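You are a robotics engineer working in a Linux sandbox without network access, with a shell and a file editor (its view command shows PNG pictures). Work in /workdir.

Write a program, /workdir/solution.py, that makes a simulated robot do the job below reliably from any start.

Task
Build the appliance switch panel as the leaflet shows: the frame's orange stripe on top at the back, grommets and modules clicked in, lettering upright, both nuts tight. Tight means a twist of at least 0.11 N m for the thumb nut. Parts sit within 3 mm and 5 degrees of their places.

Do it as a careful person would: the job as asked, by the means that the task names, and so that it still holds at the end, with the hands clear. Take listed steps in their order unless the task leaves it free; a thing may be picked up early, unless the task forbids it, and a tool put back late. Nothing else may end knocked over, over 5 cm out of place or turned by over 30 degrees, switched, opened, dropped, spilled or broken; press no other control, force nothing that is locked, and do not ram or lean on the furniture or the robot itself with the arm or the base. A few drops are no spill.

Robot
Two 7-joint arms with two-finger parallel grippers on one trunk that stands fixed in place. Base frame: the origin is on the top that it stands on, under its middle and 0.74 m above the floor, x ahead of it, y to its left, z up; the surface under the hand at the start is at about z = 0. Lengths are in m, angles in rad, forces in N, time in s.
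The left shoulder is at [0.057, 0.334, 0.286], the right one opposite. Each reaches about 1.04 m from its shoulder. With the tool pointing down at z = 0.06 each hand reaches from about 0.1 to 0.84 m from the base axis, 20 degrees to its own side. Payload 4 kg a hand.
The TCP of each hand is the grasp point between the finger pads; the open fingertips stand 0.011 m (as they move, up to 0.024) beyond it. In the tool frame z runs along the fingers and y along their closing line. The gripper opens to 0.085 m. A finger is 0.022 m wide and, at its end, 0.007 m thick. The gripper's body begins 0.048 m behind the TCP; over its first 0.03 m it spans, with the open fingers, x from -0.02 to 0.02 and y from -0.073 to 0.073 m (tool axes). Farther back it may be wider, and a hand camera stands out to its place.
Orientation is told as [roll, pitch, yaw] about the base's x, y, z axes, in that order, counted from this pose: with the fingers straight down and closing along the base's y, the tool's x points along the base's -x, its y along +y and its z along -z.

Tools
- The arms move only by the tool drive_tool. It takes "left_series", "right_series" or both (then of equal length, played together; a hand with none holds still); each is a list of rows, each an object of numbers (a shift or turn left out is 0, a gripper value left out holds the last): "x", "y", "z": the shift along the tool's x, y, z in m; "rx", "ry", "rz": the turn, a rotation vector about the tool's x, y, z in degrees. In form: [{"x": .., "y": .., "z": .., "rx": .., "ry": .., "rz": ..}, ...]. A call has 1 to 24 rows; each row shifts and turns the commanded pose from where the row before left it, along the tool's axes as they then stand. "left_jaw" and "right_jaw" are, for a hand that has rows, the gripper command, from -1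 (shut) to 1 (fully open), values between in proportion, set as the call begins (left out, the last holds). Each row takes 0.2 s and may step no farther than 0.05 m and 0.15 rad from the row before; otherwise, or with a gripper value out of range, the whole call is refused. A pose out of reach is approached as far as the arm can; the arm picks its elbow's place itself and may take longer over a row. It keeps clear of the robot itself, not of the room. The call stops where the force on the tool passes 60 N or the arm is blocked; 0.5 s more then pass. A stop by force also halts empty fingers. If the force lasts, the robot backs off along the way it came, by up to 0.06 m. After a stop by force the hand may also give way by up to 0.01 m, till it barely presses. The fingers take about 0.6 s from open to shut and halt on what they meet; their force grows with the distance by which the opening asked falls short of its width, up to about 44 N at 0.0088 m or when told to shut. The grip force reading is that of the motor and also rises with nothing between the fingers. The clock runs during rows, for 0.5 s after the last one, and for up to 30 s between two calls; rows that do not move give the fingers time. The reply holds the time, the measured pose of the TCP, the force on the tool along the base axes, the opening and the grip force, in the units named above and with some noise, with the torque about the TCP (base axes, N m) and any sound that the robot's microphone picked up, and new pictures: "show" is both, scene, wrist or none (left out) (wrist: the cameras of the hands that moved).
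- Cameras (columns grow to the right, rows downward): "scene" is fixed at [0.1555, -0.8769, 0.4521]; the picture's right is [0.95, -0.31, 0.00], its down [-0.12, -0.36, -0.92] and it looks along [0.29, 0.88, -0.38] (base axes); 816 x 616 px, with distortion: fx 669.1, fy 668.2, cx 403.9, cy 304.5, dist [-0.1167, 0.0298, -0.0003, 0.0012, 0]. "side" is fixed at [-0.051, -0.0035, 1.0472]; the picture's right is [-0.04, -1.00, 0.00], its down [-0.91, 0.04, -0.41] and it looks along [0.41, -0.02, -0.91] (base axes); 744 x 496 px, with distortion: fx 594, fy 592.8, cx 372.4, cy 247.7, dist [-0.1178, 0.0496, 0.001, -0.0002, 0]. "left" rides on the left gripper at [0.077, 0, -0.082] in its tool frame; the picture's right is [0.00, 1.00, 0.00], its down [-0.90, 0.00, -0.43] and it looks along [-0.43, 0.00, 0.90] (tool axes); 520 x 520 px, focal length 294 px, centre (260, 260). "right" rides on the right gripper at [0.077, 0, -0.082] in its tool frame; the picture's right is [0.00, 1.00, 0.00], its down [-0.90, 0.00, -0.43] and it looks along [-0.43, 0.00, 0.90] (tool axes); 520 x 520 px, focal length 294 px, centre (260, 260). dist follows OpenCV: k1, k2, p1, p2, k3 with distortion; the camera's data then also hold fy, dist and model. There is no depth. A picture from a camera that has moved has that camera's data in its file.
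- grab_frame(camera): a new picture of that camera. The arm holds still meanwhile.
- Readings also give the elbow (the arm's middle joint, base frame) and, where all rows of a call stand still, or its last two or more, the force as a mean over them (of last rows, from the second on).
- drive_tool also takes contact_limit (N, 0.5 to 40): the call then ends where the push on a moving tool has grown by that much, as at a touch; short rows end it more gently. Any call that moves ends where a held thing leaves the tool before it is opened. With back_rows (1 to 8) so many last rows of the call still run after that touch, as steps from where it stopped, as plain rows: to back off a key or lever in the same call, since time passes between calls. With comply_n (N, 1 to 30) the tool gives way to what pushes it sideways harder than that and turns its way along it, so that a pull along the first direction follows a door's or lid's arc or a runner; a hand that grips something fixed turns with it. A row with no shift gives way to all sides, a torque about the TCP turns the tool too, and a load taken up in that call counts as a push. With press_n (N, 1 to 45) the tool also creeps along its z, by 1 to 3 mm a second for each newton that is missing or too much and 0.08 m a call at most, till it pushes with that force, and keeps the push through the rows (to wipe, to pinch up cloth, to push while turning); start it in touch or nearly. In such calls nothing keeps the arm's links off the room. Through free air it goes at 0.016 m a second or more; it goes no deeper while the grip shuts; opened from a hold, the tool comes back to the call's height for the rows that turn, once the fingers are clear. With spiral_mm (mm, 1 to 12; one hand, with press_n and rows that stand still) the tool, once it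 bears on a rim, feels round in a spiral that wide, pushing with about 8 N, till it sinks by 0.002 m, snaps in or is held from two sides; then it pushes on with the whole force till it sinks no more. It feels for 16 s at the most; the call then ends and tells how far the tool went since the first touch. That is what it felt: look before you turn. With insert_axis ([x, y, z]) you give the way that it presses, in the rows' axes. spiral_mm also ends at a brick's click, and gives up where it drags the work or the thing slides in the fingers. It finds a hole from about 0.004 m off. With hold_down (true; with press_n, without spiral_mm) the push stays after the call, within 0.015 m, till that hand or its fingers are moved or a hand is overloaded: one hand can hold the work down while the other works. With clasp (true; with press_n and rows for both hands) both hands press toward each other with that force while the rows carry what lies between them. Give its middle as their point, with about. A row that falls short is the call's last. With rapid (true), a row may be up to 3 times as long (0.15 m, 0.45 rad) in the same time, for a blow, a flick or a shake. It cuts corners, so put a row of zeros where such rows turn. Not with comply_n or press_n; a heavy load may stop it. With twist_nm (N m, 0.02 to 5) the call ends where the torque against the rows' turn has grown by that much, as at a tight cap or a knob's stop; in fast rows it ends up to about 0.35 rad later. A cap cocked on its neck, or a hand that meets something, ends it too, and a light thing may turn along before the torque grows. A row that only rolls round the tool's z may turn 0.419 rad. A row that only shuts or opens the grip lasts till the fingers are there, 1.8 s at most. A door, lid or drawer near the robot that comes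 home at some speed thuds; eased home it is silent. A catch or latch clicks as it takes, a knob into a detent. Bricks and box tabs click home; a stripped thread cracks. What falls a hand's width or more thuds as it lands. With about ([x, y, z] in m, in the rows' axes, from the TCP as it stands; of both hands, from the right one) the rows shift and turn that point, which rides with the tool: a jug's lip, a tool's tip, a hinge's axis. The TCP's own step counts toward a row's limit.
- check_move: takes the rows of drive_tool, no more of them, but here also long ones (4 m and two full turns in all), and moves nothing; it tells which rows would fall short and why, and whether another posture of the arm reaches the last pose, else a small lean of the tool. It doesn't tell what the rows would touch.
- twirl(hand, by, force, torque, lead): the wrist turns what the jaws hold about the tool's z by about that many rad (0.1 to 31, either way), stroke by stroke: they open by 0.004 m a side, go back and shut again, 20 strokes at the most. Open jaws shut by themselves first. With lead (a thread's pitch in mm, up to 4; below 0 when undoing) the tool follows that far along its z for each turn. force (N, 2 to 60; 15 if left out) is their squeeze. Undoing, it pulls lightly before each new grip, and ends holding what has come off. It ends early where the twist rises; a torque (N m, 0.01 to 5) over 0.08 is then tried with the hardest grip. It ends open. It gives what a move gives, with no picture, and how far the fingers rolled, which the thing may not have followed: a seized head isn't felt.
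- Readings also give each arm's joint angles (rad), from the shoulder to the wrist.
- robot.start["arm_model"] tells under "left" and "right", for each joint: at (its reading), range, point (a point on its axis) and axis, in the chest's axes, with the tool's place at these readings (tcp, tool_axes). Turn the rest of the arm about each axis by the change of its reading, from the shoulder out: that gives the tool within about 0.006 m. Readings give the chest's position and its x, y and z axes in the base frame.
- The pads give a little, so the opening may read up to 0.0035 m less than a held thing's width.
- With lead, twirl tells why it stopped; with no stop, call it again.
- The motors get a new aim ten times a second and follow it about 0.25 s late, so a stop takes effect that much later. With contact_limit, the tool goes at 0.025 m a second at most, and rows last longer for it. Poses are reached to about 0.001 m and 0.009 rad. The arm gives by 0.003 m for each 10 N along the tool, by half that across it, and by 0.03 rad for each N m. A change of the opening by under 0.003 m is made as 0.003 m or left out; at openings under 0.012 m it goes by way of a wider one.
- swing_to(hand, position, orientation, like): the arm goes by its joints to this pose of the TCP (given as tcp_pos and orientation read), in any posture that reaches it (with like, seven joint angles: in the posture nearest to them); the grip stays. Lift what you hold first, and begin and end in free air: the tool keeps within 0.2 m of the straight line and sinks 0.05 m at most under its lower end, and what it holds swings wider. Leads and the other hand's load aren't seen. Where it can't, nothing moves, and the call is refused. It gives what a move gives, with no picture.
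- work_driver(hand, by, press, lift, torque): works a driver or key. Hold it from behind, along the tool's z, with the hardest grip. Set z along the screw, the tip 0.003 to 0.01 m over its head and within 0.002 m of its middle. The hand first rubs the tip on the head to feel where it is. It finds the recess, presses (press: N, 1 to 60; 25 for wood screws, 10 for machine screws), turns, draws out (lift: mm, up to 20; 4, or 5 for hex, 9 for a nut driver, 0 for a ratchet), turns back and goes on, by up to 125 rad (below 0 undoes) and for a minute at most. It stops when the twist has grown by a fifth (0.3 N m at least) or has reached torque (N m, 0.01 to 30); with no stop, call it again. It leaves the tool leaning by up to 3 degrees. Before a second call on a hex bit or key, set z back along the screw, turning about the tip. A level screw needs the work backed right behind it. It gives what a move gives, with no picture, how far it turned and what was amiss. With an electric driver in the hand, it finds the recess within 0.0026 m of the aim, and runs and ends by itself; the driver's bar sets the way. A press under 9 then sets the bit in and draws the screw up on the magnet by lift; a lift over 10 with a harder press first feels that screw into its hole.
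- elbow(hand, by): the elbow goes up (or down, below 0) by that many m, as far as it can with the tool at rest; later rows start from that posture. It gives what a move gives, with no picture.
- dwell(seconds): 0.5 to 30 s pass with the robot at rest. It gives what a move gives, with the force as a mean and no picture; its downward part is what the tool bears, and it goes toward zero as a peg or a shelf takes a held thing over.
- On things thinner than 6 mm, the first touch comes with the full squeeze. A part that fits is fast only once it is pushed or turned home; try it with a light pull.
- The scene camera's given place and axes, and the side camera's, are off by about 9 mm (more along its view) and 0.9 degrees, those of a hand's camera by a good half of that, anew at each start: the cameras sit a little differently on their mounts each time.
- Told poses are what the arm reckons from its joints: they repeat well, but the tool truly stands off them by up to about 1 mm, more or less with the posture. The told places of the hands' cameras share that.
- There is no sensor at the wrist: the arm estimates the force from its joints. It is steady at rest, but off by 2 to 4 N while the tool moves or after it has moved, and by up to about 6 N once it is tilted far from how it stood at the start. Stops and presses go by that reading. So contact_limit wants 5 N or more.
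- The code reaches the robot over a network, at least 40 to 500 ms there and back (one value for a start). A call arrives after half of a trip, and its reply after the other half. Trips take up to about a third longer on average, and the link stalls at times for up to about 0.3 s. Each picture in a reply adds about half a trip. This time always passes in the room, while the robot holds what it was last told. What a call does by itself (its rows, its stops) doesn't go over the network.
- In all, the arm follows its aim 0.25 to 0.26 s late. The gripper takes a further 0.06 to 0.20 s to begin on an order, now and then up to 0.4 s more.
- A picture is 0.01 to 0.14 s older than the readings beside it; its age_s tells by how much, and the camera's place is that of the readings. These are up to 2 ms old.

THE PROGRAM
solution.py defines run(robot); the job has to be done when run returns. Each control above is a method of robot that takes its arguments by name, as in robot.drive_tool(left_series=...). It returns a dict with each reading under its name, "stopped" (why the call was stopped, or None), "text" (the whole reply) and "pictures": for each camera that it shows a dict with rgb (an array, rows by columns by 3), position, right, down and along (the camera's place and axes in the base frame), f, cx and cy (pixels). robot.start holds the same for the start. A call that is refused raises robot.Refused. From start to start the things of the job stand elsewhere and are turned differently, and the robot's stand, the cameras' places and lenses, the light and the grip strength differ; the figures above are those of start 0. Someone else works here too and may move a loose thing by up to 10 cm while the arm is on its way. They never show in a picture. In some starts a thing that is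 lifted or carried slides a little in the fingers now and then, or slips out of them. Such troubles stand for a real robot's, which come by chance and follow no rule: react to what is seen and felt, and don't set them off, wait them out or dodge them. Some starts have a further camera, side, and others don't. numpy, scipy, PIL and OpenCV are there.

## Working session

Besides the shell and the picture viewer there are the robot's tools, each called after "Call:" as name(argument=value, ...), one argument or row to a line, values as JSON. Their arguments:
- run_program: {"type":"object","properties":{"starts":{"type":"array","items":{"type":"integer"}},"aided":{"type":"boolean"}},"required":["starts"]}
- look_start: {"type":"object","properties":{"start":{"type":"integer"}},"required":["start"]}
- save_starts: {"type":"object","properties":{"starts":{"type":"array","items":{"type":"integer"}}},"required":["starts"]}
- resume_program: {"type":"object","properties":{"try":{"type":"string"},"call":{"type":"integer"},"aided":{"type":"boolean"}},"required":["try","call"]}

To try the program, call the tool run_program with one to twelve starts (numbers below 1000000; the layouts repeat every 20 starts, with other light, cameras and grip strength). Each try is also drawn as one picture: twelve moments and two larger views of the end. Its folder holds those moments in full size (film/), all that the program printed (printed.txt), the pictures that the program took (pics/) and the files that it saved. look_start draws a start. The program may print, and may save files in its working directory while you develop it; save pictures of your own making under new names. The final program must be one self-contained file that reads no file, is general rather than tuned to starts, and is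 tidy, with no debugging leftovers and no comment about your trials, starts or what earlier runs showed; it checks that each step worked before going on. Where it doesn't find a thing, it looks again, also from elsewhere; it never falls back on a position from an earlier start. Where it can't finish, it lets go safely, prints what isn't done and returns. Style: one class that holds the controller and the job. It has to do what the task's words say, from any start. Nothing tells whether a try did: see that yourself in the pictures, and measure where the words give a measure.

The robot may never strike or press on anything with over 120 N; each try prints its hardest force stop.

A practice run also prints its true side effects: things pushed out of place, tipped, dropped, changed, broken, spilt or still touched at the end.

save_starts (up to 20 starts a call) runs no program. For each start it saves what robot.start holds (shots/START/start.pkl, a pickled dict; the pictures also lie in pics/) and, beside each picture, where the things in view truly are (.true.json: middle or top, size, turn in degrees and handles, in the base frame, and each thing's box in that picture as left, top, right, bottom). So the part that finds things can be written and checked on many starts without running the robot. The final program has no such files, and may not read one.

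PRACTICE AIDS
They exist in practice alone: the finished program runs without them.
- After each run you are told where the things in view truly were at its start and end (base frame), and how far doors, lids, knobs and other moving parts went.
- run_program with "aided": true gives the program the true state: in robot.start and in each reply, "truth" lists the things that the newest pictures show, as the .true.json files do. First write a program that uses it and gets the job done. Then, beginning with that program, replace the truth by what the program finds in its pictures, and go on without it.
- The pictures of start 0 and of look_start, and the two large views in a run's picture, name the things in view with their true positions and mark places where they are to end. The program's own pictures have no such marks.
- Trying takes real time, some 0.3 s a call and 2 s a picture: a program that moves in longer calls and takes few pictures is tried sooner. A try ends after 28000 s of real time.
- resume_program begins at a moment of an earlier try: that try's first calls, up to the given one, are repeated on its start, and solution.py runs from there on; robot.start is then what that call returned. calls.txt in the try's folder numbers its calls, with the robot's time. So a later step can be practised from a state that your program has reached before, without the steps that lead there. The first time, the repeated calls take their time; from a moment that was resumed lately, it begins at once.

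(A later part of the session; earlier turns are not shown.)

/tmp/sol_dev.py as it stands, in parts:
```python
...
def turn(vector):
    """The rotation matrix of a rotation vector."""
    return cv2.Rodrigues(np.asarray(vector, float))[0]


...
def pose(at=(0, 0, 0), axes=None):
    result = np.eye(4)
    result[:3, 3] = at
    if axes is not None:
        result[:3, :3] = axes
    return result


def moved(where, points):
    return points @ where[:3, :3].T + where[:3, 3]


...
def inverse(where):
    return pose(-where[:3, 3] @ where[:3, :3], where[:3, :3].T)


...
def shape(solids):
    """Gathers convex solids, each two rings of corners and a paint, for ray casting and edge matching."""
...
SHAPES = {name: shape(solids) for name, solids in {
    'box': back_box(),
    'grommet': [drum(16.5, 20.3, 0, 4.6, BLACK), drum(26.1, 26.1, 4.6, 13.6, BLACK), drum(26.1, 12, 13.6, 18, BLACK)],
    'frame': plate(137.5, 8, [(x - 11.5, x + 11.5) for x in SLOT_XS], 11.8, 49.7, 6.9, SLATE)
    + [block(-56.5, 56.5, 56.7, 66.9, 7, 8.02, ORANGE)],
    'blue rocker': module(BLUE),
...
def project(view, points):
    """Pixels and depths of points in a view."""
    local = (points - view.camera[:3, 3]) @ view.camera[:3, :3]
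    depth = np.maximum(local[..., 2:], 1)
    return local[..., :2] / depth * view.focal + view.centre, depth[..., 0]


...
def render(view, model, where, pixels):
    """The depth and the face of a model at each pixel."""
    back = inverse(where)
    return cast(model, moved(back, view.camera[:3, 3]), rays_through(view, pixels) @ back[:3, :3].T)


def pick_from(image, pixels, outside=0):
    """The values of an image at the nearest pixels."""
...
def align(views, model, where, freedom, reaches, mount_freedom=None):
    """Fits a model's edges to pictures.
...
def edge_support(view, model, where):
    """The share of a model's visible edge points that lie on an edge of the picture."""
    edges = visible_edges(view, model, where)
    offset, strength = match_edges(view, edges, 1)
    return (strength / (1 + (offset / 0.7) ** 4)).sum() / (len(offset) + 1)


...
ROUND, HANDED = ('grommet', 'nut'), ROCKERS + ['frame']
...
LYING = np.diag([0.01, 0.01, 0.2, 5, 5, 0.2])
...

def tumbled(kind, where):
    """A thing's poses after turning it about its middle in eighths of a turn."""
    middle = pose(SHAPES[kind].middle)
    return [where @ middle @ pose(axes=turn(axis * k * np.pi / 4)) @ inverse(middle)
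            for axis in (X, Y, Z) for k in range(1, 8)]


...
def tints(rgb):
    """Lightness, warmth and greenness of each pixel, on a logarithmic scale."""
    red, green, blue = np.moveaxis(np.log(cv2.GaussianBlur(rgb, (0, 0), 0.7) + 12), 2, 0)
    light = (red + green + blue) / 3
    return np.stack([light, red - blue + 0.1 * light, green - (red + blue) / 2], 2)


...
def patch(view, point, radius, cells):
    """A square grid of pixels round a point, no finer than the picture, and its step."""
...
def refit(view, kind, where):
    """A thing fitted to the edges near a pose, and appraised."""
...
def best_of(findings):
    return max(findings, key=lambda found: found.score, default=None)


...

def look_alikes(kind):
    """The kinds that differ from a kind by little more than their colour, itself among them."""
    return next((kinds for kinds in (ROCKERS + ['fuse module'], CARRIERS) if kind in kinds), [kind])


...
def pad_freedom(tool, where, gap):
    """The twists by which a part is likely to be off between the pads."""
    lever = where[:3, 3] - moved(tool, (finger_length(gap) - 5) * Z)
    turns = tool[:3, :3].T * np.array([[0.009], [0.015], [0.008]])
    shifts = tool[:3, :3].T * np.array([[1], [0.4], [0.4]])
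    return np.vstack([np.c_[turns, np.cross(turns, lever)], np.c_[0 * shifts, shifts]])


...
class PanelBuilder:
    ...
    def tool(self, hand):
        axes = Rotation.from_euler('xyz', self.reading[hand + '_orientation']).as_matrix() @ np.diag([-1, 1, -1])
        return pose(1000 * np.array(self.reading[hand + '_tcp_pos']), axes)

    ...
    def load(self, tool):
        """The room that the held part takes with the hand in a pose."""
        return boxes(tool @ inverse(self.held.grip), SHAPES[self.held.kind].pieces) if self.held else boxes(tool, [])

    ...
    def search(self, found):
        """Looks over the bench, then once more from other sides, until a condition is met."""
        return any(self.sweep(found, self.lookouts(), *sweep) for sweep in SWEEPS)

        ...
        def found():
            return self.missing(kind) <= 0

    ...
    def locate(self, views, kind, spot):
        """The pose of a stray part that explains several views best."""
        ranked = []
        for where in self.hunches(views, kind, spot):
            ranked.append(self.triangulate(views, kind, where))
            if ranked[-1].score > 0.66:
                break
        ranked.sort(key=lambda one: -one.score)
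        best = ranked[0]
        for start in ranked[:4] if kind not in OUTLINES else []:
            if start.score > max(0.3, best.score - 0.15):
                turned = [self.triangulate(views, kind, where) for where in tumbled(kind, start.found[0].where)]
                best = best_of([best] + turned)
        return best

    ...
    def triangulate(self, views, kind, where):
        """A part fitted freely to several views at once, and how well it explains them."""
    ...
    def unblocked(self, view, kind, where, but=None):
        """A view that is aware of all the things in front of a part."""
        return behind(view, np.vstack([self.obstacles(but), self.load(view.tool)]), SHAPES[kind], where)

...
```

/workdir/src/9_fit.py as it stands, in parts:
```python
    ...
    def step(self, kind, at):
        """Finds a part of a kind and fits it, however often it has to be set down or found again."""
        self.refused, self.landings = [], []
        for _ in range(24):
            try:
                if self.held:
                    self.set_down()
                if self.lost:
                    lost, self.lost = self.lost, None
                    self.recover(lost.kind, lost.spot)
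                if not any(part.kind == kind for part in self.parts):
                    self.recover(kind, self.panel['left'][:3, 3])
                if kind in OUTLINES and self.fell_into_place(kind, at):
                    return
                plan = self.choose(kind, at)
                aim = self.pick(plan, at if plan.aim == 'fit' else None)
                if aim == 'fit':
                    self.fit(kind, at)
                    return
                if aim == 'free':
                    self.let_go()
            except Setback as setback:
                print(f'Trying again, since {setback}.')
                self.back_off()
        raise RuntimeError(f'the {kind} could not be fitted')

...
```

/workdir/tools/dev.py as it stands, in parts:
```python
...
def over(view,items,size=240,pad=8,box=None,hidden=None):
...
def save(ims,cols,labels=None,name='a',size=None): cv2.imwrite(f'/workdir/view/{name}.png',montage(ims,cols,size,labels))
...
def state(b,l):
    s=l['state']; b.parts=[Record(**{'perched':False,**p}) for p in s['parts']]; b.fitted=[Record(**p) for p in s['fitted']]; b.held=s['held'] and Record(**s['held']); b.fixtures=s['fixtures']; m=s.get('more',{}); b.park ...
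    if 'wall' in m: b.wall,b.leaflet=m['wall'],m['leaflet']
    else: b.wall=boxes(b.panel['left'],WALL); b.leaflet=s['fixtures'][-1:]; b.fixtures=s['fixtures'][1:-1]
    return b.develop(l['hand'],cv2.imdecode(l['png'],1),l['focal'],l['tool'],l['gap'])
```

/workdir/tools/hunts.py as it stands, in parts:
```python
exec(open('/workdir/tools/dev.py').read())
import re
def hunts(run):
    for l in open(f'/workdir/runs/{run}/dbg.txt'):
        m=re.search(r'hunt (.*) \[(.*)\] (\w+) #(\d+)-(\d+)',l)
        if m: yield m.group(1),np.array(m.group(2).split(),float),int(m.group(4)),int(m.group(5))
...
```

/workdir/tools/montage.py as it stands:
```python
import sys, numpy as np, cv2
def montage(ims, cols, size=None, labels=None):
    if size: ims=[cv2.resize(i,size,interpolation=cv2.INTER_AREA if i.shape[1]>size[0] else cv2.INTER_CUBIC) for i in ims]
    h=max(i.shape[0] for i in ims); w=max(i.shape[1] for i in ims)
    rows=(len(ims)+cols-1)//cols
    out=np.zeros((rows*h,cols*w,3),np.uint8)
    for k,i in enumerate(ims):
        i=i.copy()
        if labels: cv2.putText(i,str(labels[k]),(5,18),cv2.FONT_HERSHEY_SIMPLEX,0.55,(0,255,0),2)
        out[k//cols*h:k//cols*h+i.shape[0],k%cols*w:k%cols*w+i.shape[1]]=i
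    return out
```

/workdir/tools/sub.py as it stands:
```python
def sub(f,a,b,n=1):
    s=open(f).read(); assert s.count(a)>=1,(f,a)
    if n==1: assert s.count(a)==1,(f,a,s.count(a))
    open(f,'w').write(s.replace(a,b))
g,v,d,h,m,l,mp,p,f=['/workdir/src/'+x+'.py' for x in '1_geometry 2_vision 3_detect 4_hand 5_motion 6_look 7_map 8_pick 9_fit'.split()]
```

View /workdir/view/a.png

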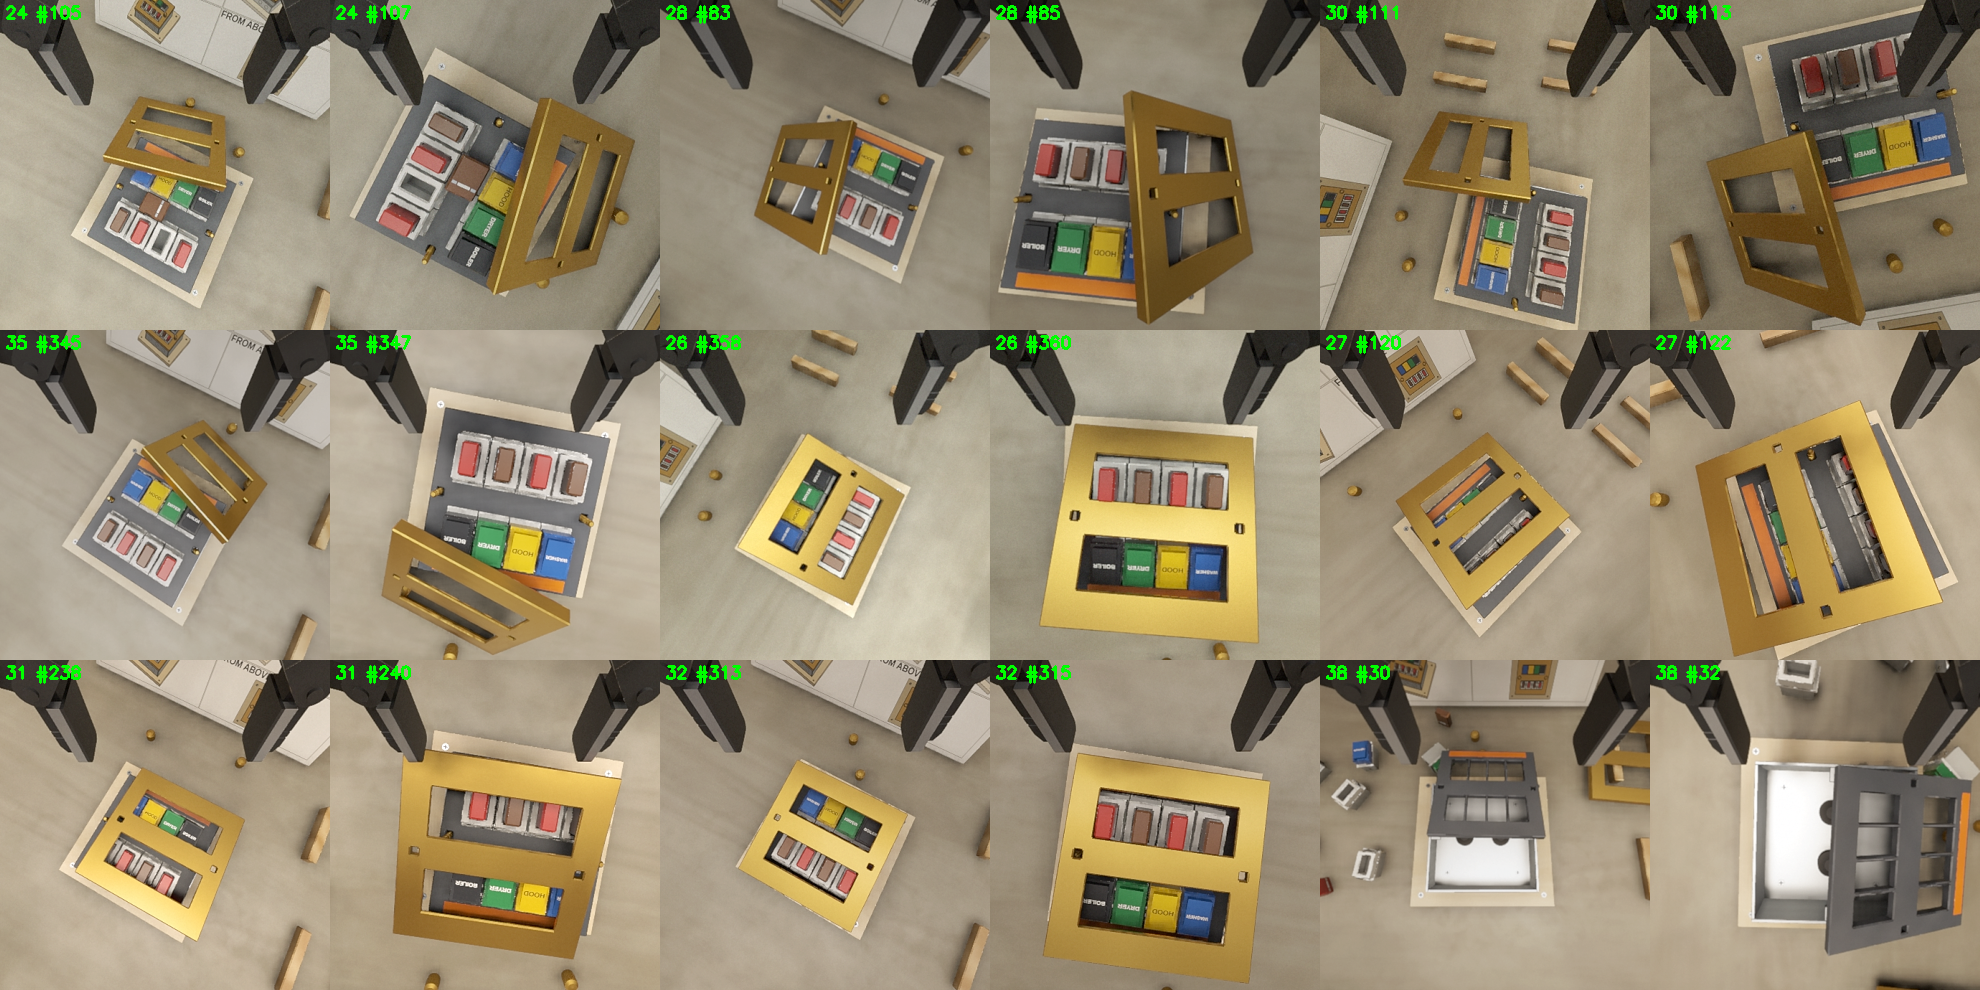

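```bash
cd /workdir; for s in 22 26; do echo "== $s"; sed -n '/DROP.*grommet/,/PLAN frame/p' runs/026_start$s/dbg.txt | grep -v "swing off\|twirl\|  seat \|check\|since dropped" | sed 's/stopped in row[^:]*://; s/; the commanded.*//; s/Trying again, since/!/; s/grommet/g/g; s/  */ /g' | cut -c1-110 | head -42; done
```

```text
== 22
 249 DROP route g at [ 61. 6. 140.]
 285 hunt g [270.9 -1.1 0. ] True #18-22
 285 recovered g [270.9 -1.1 0. ] 0 ['g@[167 -99]^1.0 z-0', 'g@[251 -63]^1.0 z-2']
 285 PLAN g g@[251 -63]^1.0 right direct cost 0.0 lean 11
 302 picked gap 26.0 fit moved 0.4 #23
 305 inhand [-1. 0. -0.] [ 0. -0.2 0. ] e0.42 #24
 314 lower rise 1.5 [-0.4 -0.2] None
 316 press {} rise 0.7 [0.2 0.2] None
 318 press {} rise -1.9 [0.5 0.8] None
 325 press {} rise 2.6 [ 0.2 -0.1] None
 325 pushed home 
! the g does not sit as it should.
 366 hunt g [265.3 86.1 0. ] True #25-29
 366 recovered g [265.3 86.1 0. ] 0 ['g@[ 168 -100]^1.0 z-0', 'g@[266 87]^1.0 z16']
 366 PLAN g g@[266 87]^1.0 right direct cost 2.1 lean 4
 397 picked gap 25.5 fit moved 0.5 #30
 399 inhand [ 0.9 -0. 0.1] [-0. -0.2 -0. ] e0.66 #31
 408 lower rise 2.2 [0.4 0.7] 
 410 press {} rise 0.9 [0.2 0.1] None
 411 press {} rise 0.7 [0.1 0.3] None
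 414 inhand [0.9 0. 0.2] [ 0. -0.3 -0. ] e0.57 #32
 416 inhand [-0. 0. -0.1] [0. 0. 0.] e0.57 #33
 426 lower rise 1.0 [-0.3 -0.3] 
 427 press {} rise -1.5 [-0.1 0.5] None
 429 press {} rise -1.5 [-0.1 0.6] None
 436 press {} rise 2.6 [0.8 0.5] None
 436 pushed home 
! the g does not sit as it should.
 482 hunt g [265.6 86.1 0. ] True #34-38
 482 recovered g [265.6 86.1 0. ] 0 ['g@[ 168 -100]^1.0 z-0', 'g@[265 87]^1.0 z16']
 482 PLAN g g@[265 87]^1.0 right direct cost 1.8 lean 2
 512 picked gap 25.5 fit moved 0.7 #39
 514 inhand [ 1.2 -0. 0.3] [-0. -0.6 0. ] e0.62 #40
 523 lower rise 1.0 [-0.1 -0.5] 
 525 press {} rise 0.8 [-0.1 -0.5] None
 526 press {} rise 0.7 [-0.1 -0.4] None
 533 press {} rise 2.4 [0.7 0.3] None
 534 pushed home 
! the g does not sit as it should.
 574 hunt g [265.2 86.3 0. ] True #41-45
 574 recovered g [265.2 86.3 0. ] 0 ['g@[ 168 -100]^1.0 z-0', 'g@[265 87]^1.0 z16']
 574 PLAN g g@[265 87]^1.0 left direct cost 1.8 lean 3
== 26
 203 DROP route g at [-26. 0. 128.]
 228 hunt g [365.5 -13.9 0. ] True #18-22
 228 recovered g [365.5 -13.9 0. ] 0 ['g@[ 226 -186]^1.0 z-0', 'g@[419 -24]^1.0 z18']
 228 PLAN g g@[419 -24]^1.0 right STAGE cost 12.3 lean 2
! the g was not where it had been seen.
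 260 hunt g [414.1 -23.6 0. ] True #24-28
 260 recovered g [414.1 -23.6 0. ] 0 ['g@[ 227 -186]^1.0 z-0', 'g@[418 -24]^1.0 z18']
 260 PLAN g g@[418 -24]^1.0 right direct cost 2.3 lean 1
 290 picked gap 26.1 fit moved 0.4 #29
 294 inhand [-0.9 -0.1 0.3] [-0. 0.7 0. ] e0.61 #30
 304 lower rise 1.5 [-0.5 0.1] 
 306 press {} rise 0.7 [ 0.2 -0.4] None
 308 press {} rise -1.1 [ 0.2 -0.1] None
 314 stop in push_home the force on the tool changed by as much as was asked
 316 press {} rise 2.9 [0. 0.8] None
 317 pushed home 
! the g does not sit as it should.
 343 hunt g [365.1 -13.5 0. ] True #31-35
 343 recovered g [365.1 -13.5 0. ] 0 ['g@[ 227 -186]^1.0 z-0', 'g@[365 -13]^1.0 z16']
 343 PLAN g g@[365 -13]^1.0 right direct cost 1.7 lean 1
 358 picked gap 25.7 fit moved 0.3 #36
 361 inhand [-1. -0.1 0.3] [0.1 0.4 0. ] e0.57 #37
 372 lower rise 1.1 [-0.3 0.2] 
 373 press {} rise -0.6 [0.2 1.3] None
 375 press {} rise -1.0 [0.2 1.4] None
 381 stop in push_home the force on the tool changed by as much as was asked
 383 press {} rise 2.9 [ 0. -0.3] None
 384 pushed home 
! the g does not sit as it should.
 424 hunt g [365.2 -13.9 0. ] True #38-42
 424 recovered g [365.2 -13.9 0. ] 0 ['g@[ 227 -186]^1.0 z-0', 'g@[366 -13]^1.0 z16']
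 424 PLAN g g@[366 -13]^1.0 right direct cost 2.6 lean 7
 440 picked gap 26.1 fit moved 0.3 #43
 443 inhand [-0.8 -0.2 0.2] [-0.1 0.3 -0. ] e0.53 #44
 453 lower rise 1.5 [-0.6 -0.1] 
 455 press {} rise -1.2 [-0.3 0.6] None
 457 press {} rise -1.3 [-0.3 0.7] None
 463 stop in push_home the force on the tool changed by as much as was asked
 465 press {} rise 3.0 [-0. -0.2] None
 466 pushed home 
! the g does not sit as it should.
 501 hunt g [365.1 -13.8 0. ] True #45-49
```

```bash
cd /workdir; export OMP_NUM_THREADS=1; cat > /tmp/t.py <<'E'
exec(open('/workdir/tools/hunts.py').read().split("if __name__")[0])
ims=[];labs=[]
for s in (22,26,27,31,32,34,35,36,38,30,24):
    run='026_start%d'%s; b,D=load(run); last=None; out=[]
    for kind,spot,i,j in hunts(run):
        if kind!='grommet': continue
        l=D['log'][i+2]; v=state(b,l)
        T={}
        for n in range(i,j+1):
            for t in D['log'][n]['truth']:
                if 'grommet' in t['name']: T[tuple(np.round(np.array(t['centre'])*1000))]=t['tilt']
        known=[moved(p.where,SHAPES[p.kind].middle) for p in b.parts+b.fitted]
        T=[(np.array(c),t) for c,t in T.items() if min(np.linalg.norm(np.array(c)-k) for k in known)>7]
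        if not T: continue
        c,t=T[0]; q=moved(inverse(b.panel['left']),c).round().astype(int)
        nxt=D['log'][j+1]['state']['parts']; est=[p for p in nxt if p['kind']=='grommet' and np.linalg.norm(moved(p['where'],SHAPES['grommet'].middle)-c)<15]
        if last is not None and np.linalg.norm(q-last[0])<3 and abs(t-last[1])<10: continue
        last=(q,t)
        out.append('#%d %s t%d/%s'%(i,' '.join(map(str,q)),t,est and '%d'%np.degrees(np.arccos(est[0]['where'][2,2]))))
        if len(out)<4:
            px=project(v,c)[0]; ims.append(over(v,[('grommet',p['where']) for p in est],220,box=(px[0],px[1],110))); labs.append('%d #%d t%d'%(s,i+2,t))
    print(s,' | '.join(out))
save(ims,8,labs)
E
python3 /tmp/t.py
```

```text
22 #18 121 -13 10 t180/10 | #25 -26 0 27 t178/3 | #82 26 0 27 t180/3 | #202 26 0 25 t0/2
26 #18 -16 52 29 t180/7 | #31 -26 0 27 t178/1 | #108 23 23 29 t180/3 | #117 26 0 27 t180/3 | #154 26 2 27 t170/7 | #175 32 133 9 t180/1 | #182 26 0 27 t180/6 | #203 32 0 28 t152/12 | #236 26 0 27 t180/2
27 #19 -49 43 30 t180/3
31 #13 -44 -6 30 t180/1 | #37 -24 0 28 t169/11 | #52 -26 0 28 t179/5 | #119 26 -1 29 t46/17 | #140 26 -1 27 t20/20
32 #20 -29 -25 28 t0/2 | #31 26 1 26 t180/1
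34 #28 103 138 9 t180/0 | #52 -26 0 27 t179/2 | #138 12 -55 33 t96/98 | #145 17 -54 32 t31/[]
35 #18 -22 -39 29 t180/5 | #25 -27 0 27 t177/9 | #42 54 30 30 t11/11 | #49 54 30 29 t0/3 | #56 48 27 29 t180/0 | #89 26 0 27 t180/3
36 #20 53 51 30 t0/1 | #27 50 48 30 t0/[]
38 #14 41 -53 32 t47/48 | #20 35 -51 29 t0/1
30 #19 26 0 25 t0/2
24 #15 -25 0 29 t71/73
```

View /workdir/view/a.png

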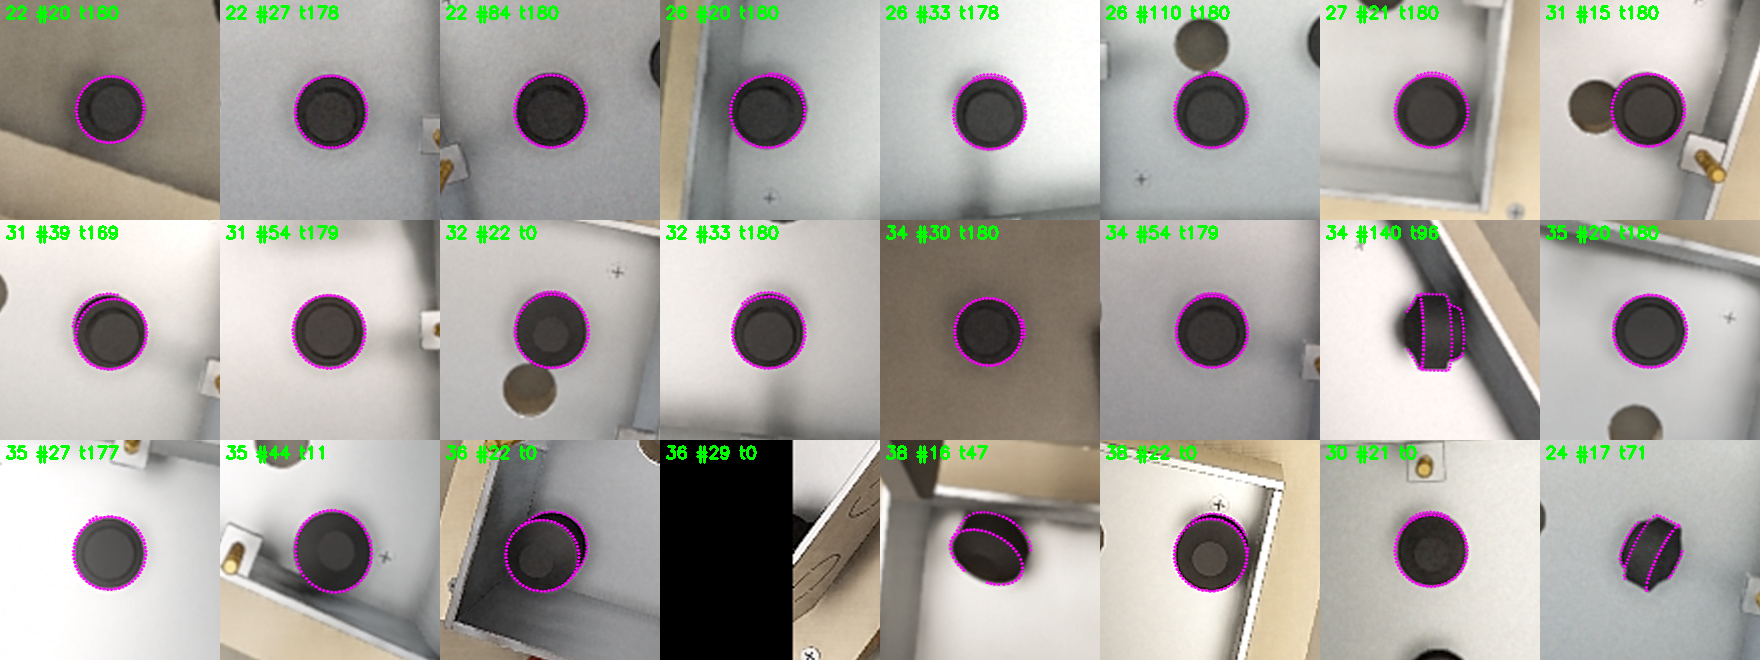

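```bash
cd /workdir; python3 - <<'E'
import glob,re,pickle,numpy as np,os
n=0;picks=0
for d in sorted(glob.glob('/workdir/runs/01[4-8]*')+glob.glob('/workdir/runs/02[56]*')):
    if not os.path.exists(d+'/dbg.txt'): continue
    L=open(d+'/dbg.txt').read().split('\n'); tp=None;t=0;out=[]
    for i,l in enumerate(L):
        m=re.match(r'\s*(\d+) ',l)
        if m: t=int(m.group(1))
        if 'picked' in l: tp=t; picks+=1
        if 'slipped' in l:
            rec=next((x for x in L[i:] if 'recovered' in x),'')
            z=[int(a) for a in re.findall(r' z(-?\d+)',rec)]
            out.append('%s %ds%s'%(re.search(r'the (.*) slipped',l).group(1).split()[-1],t-tp,' HIGH' if z and max(z)>(30 if 'grommet' not in l else 17) else '')); n+=1
    if out: print(os.path.basename(d),out)
print(n,picks)
E
```

```text
014_start9 ['rocker 3s', 'carrier 3s']
016_start2 ['grommet 60s', 'grommet 4s']
018_start2 ['module 5s']
018_start4 ['rocker 4s']
018_start5 ['module 2s', 'module 1s', 'cover 8s']
018_start8 ['nut 2s']
025_start13 ['module 3s']
025_start17 ['rocker 2s', 'module 9s']
025_start2 ['module 3s', 'carrier 2s']
025_start5 ['rocker 2s', 'rocker 6s']
026_start22 ['grommet 72s', 'rocker 8s', 'carrier 2s', 'nut 1s', 'nut 10s']
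026_start24 ['frame 2s', 'module 2s HIGH']
026_start26 ['grommet 3s', 'grommet 2s', 'grommet 81s']
026_start28 ['cover 2s']
026_start30 ['cover 2s']
026_start32 ['module 2s', 'module 7s', 'carrier 2s']
026_start35 ['grommet 0s HIGH', 'rocker 4s HIGH', 'cover 2s']
026_start36 ['module 2s', 'module 1s']
026_start38 ['grommet 10s HIGH']
38 1268
```

```bash
cd /workdir; export OMP_NUM_THREADS=1; cat > /tmp/ds.py <<'E'
exec(open('/workdir/tools/dev.py').read())
import random
random.seed(1); out=[]
for run in sorted(glob.glob('/workdir/runs/026_*')):
    run=os.path.basename(run); b,D=load(run); c=[]
    for n,l in enumerate(D['log']):
        if l['state']['held'] or len(l['state']['fitted'])>2: continue
        for t in l['truth'] or []:
            if 'grommet' in t['name'] and (t['tilt']<8 or t['tilt']>172): c.append((n,t))
    up=[x for x in c if x[1]['tilt']<8]; dn=[x for x in c if x[1]['tilt']>172]
    for n,t in random.sample(up,min(len(up),30))+random.sample(dn,min(len(dn),30)):
        l=D['log'][n]; v=state(b,l); cen=np.array(t['centre'])*1000
        px,dep=project(v,cen)
        if dep>430 or np.abs(px-260).max()>235: continue
        b.parts=[p for p in b.parts if np.linalg.norm(p.where[:2,3]-cen[:2])>20]; b.fitted=[p for p in b.fitted if np.linalg.norm(p.where[:2,3]-cen[:2])>20]
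        w=pose(cen-9*Z); u=b.unblocked(v,'grommet',w); fo=refit(u,'grommet',w)
        if fo.shown<0.85 or fo.edges<0.5: continue
        u.rgb=np.uint8(u.rgb); u.tints=None; u.likeness={}
        out.append((run,n,l['tag'],t['tilt'],u,fo.where,dep))
pickle.dump(out,open('/tmp/gromm.pkl','wb')); print(len(out),sum(o[3]>90 for o in out))
E
python3 /tmp/ds.py; cat > /tmp/t.py <<'E'
exec(open('/workdir/tools/dev.py').read())
DS=pickle.load(open('/tmp/gromm.pkl','rb')); model=SHAPES['grommet']
FL=pose(model.middle)@pose(axes=turn(np.pi*X))@pose(-model.middle)
def errs(u,poses):
    grid,step=patch(u,moved(poses[0],model.middle),model.radius,80); px=grid.reshape(-1,2)
    faces=[render(u,model,w,px)[1] for w in poses]
    inside=cv2.erode(np.uint8(np.min(faces,0)>=0).reshape(grid.shape[:2]),np.ones((5,5),np.uint8)).ravel()>0
    light=pick_from(u.tints[...,0],px)[inside]; r=[]
    for fa in faces:
        nm=cv2.GaussianBlur(np.float32(model.normals[fa]).reshape(*grid.shape[:2],3),(0,0),0.9/step).reshape(-1,3)
        A=np.c_[nm[inside],np.ones(inside.sum()),px[inside]-px.mean(0)]
        r.append(np.std(light-A@np.linalg.lstsq(A,light,rcond=None)[0]))
    return r
R=[]
for run,n,tag,tilt,u,w,dep in DS:
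    u.rgb=np.float32(u.rgb); u.tints=tints(u.rgb)
    ws=[align([u],model,x,LYING,(2,1.5,1)) for x in (w,w@FL)]
    a,c=errs(u,ws); e=[edge_support(u,model,x) for x in ws]
    R.append((tilt>90,dep,np.log(c/a),e[0]-e[1],tag=='pick')); u.tints=None
R=np.array(R,float)
for lo,hi in ((0,200),(200,260),(260,430)):
    for k in (0,1):
        s=R[(R[:,0]==k)&(R[:,1]>lo)&(R[:,1]<=hi)]
        if len(s): print(lo,hi,'over' if k else 'up  ',len(s),'shade',np.percentile(s[:,2],[0,5,25,50,75,95,100]),'edge',np.percentile(s[:,3],[0,5,50,95,100]))
E
python3 /tmp/t.py
```

```text
386 186
0 200 up   21 shade [-0.    0.1   0.3   0.48  0.58  0.88  0.99] edge [0.18 0.2  0.32 0.36 0.45]
0 200 over 75 shade [-0.59 -0.52 -0.35 -0.24 -0.15 -0.04 -0.01] edge [-0.01  0.02  0.1   0.17  0.39]
200 260 up   68 shade [-0.02  0.03  0.28  0.54  0.74  0.86  0.98] edge [0.1  0.21 0.29 0.36 0.51]
200 260 over 86 shade [-0.64 -0.62 -0.45 -0.33 -0.19 -0.06  0.02] edge [-0.15 -0.06  0.06  0.24  0.36]
260 430 up   111 shade [-0.06  0.04  0.45  0.68  0.81  1.    1.14] edge [0.18 0.21 0.27 0.51 0.61]
260 430 over 25 shade [-0.77 -0.71 -0.55 -0.45 -0.33 -0.1   0.08] edge [0.05 0.12 0.24 0.33 0.38]
```

```bash
cd /workdir; export OMP_NUM_THREADS=1; python3 - <<'E'
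exec(open('/workdir/tools/sub.py').read())
sub(d,'''def tumbled(kind, where):
    """A thing's poses after turning it about its middle in eighths of a turn."""
    middle = pose(SHAPES[kind].middle)
    return [where @ middle @ pose(axes=turn(axis * k * np.pi / 4)) @ inverse(middle)
            for axis in (X, Y, Z) for k in range(1, 8)]
''','''def tumbled(kind, where, vector):
    """A thing's pose after a turn about its middle."""
    middle = pose(SHAPES[kind].middle)
    return where @ middle @ pose(axes=turn(vector)) @ inverse(middle)


def twin(kind, where):
    """The pose that is easily taken for this one: end for end if the thing is round, else turned round."""
    return tumbled(kind, where, np.pi * (X if kind in ROUND else Z))
''')
sub(d,'''def look_alikes(kind):''','''def shading_lead(view, kind, where):
    """How much better a pose than its twin explains the light and shade on a thing of one colour."""
    model = SHAPES[kind]
    grid, step = patch(view, moved(where, model.middle), model.radius, 80)
    pixels = grid.reshape(-1, 2)
    faces = [render(view, model, one, pixels)[1].reshape(grid.shape[:2]) for one in (where, twin(kind, where))]
    inside = (np.min(faces, 0) >= 0) & ~pick_from(view.hidden, grid, True)
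    inside = cv2.erode(np.uint8(inside), np.ones((5, 5), np.uint8)) > 0
    if inside.sum() < 100:
        return 0
    light, errors = pick_from(view.tints[..., 0], grid[inside]), []
    for face in faces:
        looks = cv2.GaussianBlur(np.float32(np.dstack([model.normals[face], model.paints[face]])), (0, 0), 0.9 / step)
        terms = np.c_[looks[inside], grid[inside], np.ones(len(light))]
        errors.append(np.std(light - terms @ np.linalg.lstsq(terms, light, rcond=1e-8)[0]) + 1e-3)
    return np.log(errors[1] / errors[0])


def look_alikes(kind):''')
sub(mp,'''                turned = [self.triangulate(views, kind, where) for where in tumbled(kind, start.found[0].where)]
                best = best_of([best] + turned)
''','''                turned = (tumbled(kind, start.found[0].where, axis * k * np.pi / 4)
                          for axis in (X, Y, Z) for k in range(1, 8))
                best = best_of([best] + [self.triangulate(views, kind, where) for where in turned])
''')
E
cat > /tmp/t.py <<'E'
exec(open('/workdir/tools/dev.py').read())
DS=pickle.load(open('/tmp/gromm.pkl','rb')); R=[]
for run,n,tag,tilt,u,w,dep in DS:
    u.rgb=np.float32(u.rgb); u.tints=tints(u.rgb); R.append((tilt>90,shading_lead(u,'grommet',w))); u.tints=None
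R=np.array(R,float); Q=[0,2,5,25,50,75,95,98,100]
for k in (0,1): print('over' if k else 'up',np.percentile(R[R[:,0]==k,1],Q))
H={};N=[]
for run in sorted(glob.glob('/workdir/runs/026_*')):
    run=os.path.basename(run); b,D=load(run); L=D['log']
    for n,l in enumerate(L):
        hd=l['state']['held']
        if hd and hd['kind'] in ROUND and l['tag']=='inspect':
            v=state(b,l); w=v.tool@inverse(hd['grip']); w=align([v],SHAPES[hd['kind']],w,pad_freedom(v.tool,w,hd['width'])*2,(4,3,2,1.5,1))
            c=moved(w,SHAPES[hd['kind']].middle); T=[t for t in l['truth'] if hd['kind'] in t['name'] and np.linalg.norm(np.array(t['centre'])*1000-c)<8]
            if T and abs(w[2,2])>0.9: H.setdefault((hd['kind'],(T[0]['tilt']>90)!=(w[2,2]<0)),[]).append(shading_lead(v,hd['kind'],w))
        elif n<18 or len(l['state']['fitted'])>15:
            P=[p for p in l['state']['parts'] if p['kind']=='nut']
            if not P: continue
            v=state(b,l)
            for p in P:
                px,dep=project(v,p['where'][:3,3])
                if dep>430 or np.abs(px-260).max()>235: continue
                fo=refit(v,'nut',p['where'])
                if fo.edges>0.55 and fo.shown>0.85: N.append((dep,fo.where[2,2],shading_lead(v,'nut',fo.where)))
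for k,x in H.items(): print('held',k,len(x),np.percentile(x,Q))
N=np.array(N); print('nuts up',(N[:,1]>0.9).sum(),np.percentile(N[N[:,1]>0.9,2],Q)); print('near',np.sort(N[(N[:,1]>0.9)&(N[:,0]<230),2])); print('other',N[N[:,1]<0.9])
E
python3 /tmp/t.py
```

```text
up [-0.04 -0.01  0.02  0.36  0.61  0.79  0.97  1.02  1.17]
over [-0.85 -0.75 -0.65 -0.45 -0.32 -0.19 -0.04 -0.02  0.03]
held ('grommet', np.True_) 555 [-0.2  -0.15 -0.13 -0.07 -0.03  0.01  0.07  0.1   0.32]
held ('grommet', np.False_) 32 [-0.31 -0.31 -0.3  -0.23 -0.18 -0.07  0.35  0.56  0.58]
nuts up 87 [0.   0.   0.   0.   0.   0.5  0.71 0.79 0.84]
near [0.19 0.27 0.31 0.41 0.42 0.5  0.51 0.52 0.56 0.56 0.58 0.58 0.61 0.62 0.67 0.71 0.75 0.78]
other [[185.33   0.04   0.32]
 [200.71  -0.     0.03]
 [203.95   0.    -0.25]
 [209.19   0.09  -0.07]
 [197.     0.     0.44]
 [189.51   0.    -0.14]
 [205.05  -0.    -0.03]
 [190.44   0.    -0.13]
 [189.    -0.     0.1 ]]
```

```bash
cd /workdir; wc -l src/*.py; ls runs | tail -30; ls tools
```

```text
   265 src/1_geometry.py
   149 src/2_vision.py
   286 src/3_detect.py
   246 src/4_hand.py
   241 src/5_motion.py
   106 src/6_look.py
   250 src/7_map.py
   254 src/8_pick.py
   219 src/9_fit.py
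  2016 total
019_start6
020_start6
021_start6
022_start6
023_start6
024_start6
025_start13
025_start15
025_start16
025_start17
025_start18
025_start19
025_start2
025_start20
025_start21
025_start23
025_start5
025_start9
026_start22
026_start24
026_start26
026_start27
026_start28
026_start30
026_start31
026_start32
026_start34
026_start35
026_start36
026_start38
__pycache__
b2.sh
ba.py
base.py
box0.pkl
brief.sh
callof.py
collect.py
debug.py
dev.py
drops.py
dropsum.py
hunts.py
hunts2.py
m_box.py
m_box2.py
m_fin.py
m_mod.py
m_parts.py
meas.py
mk.sh
montage.py
sim.py
sub.py
```

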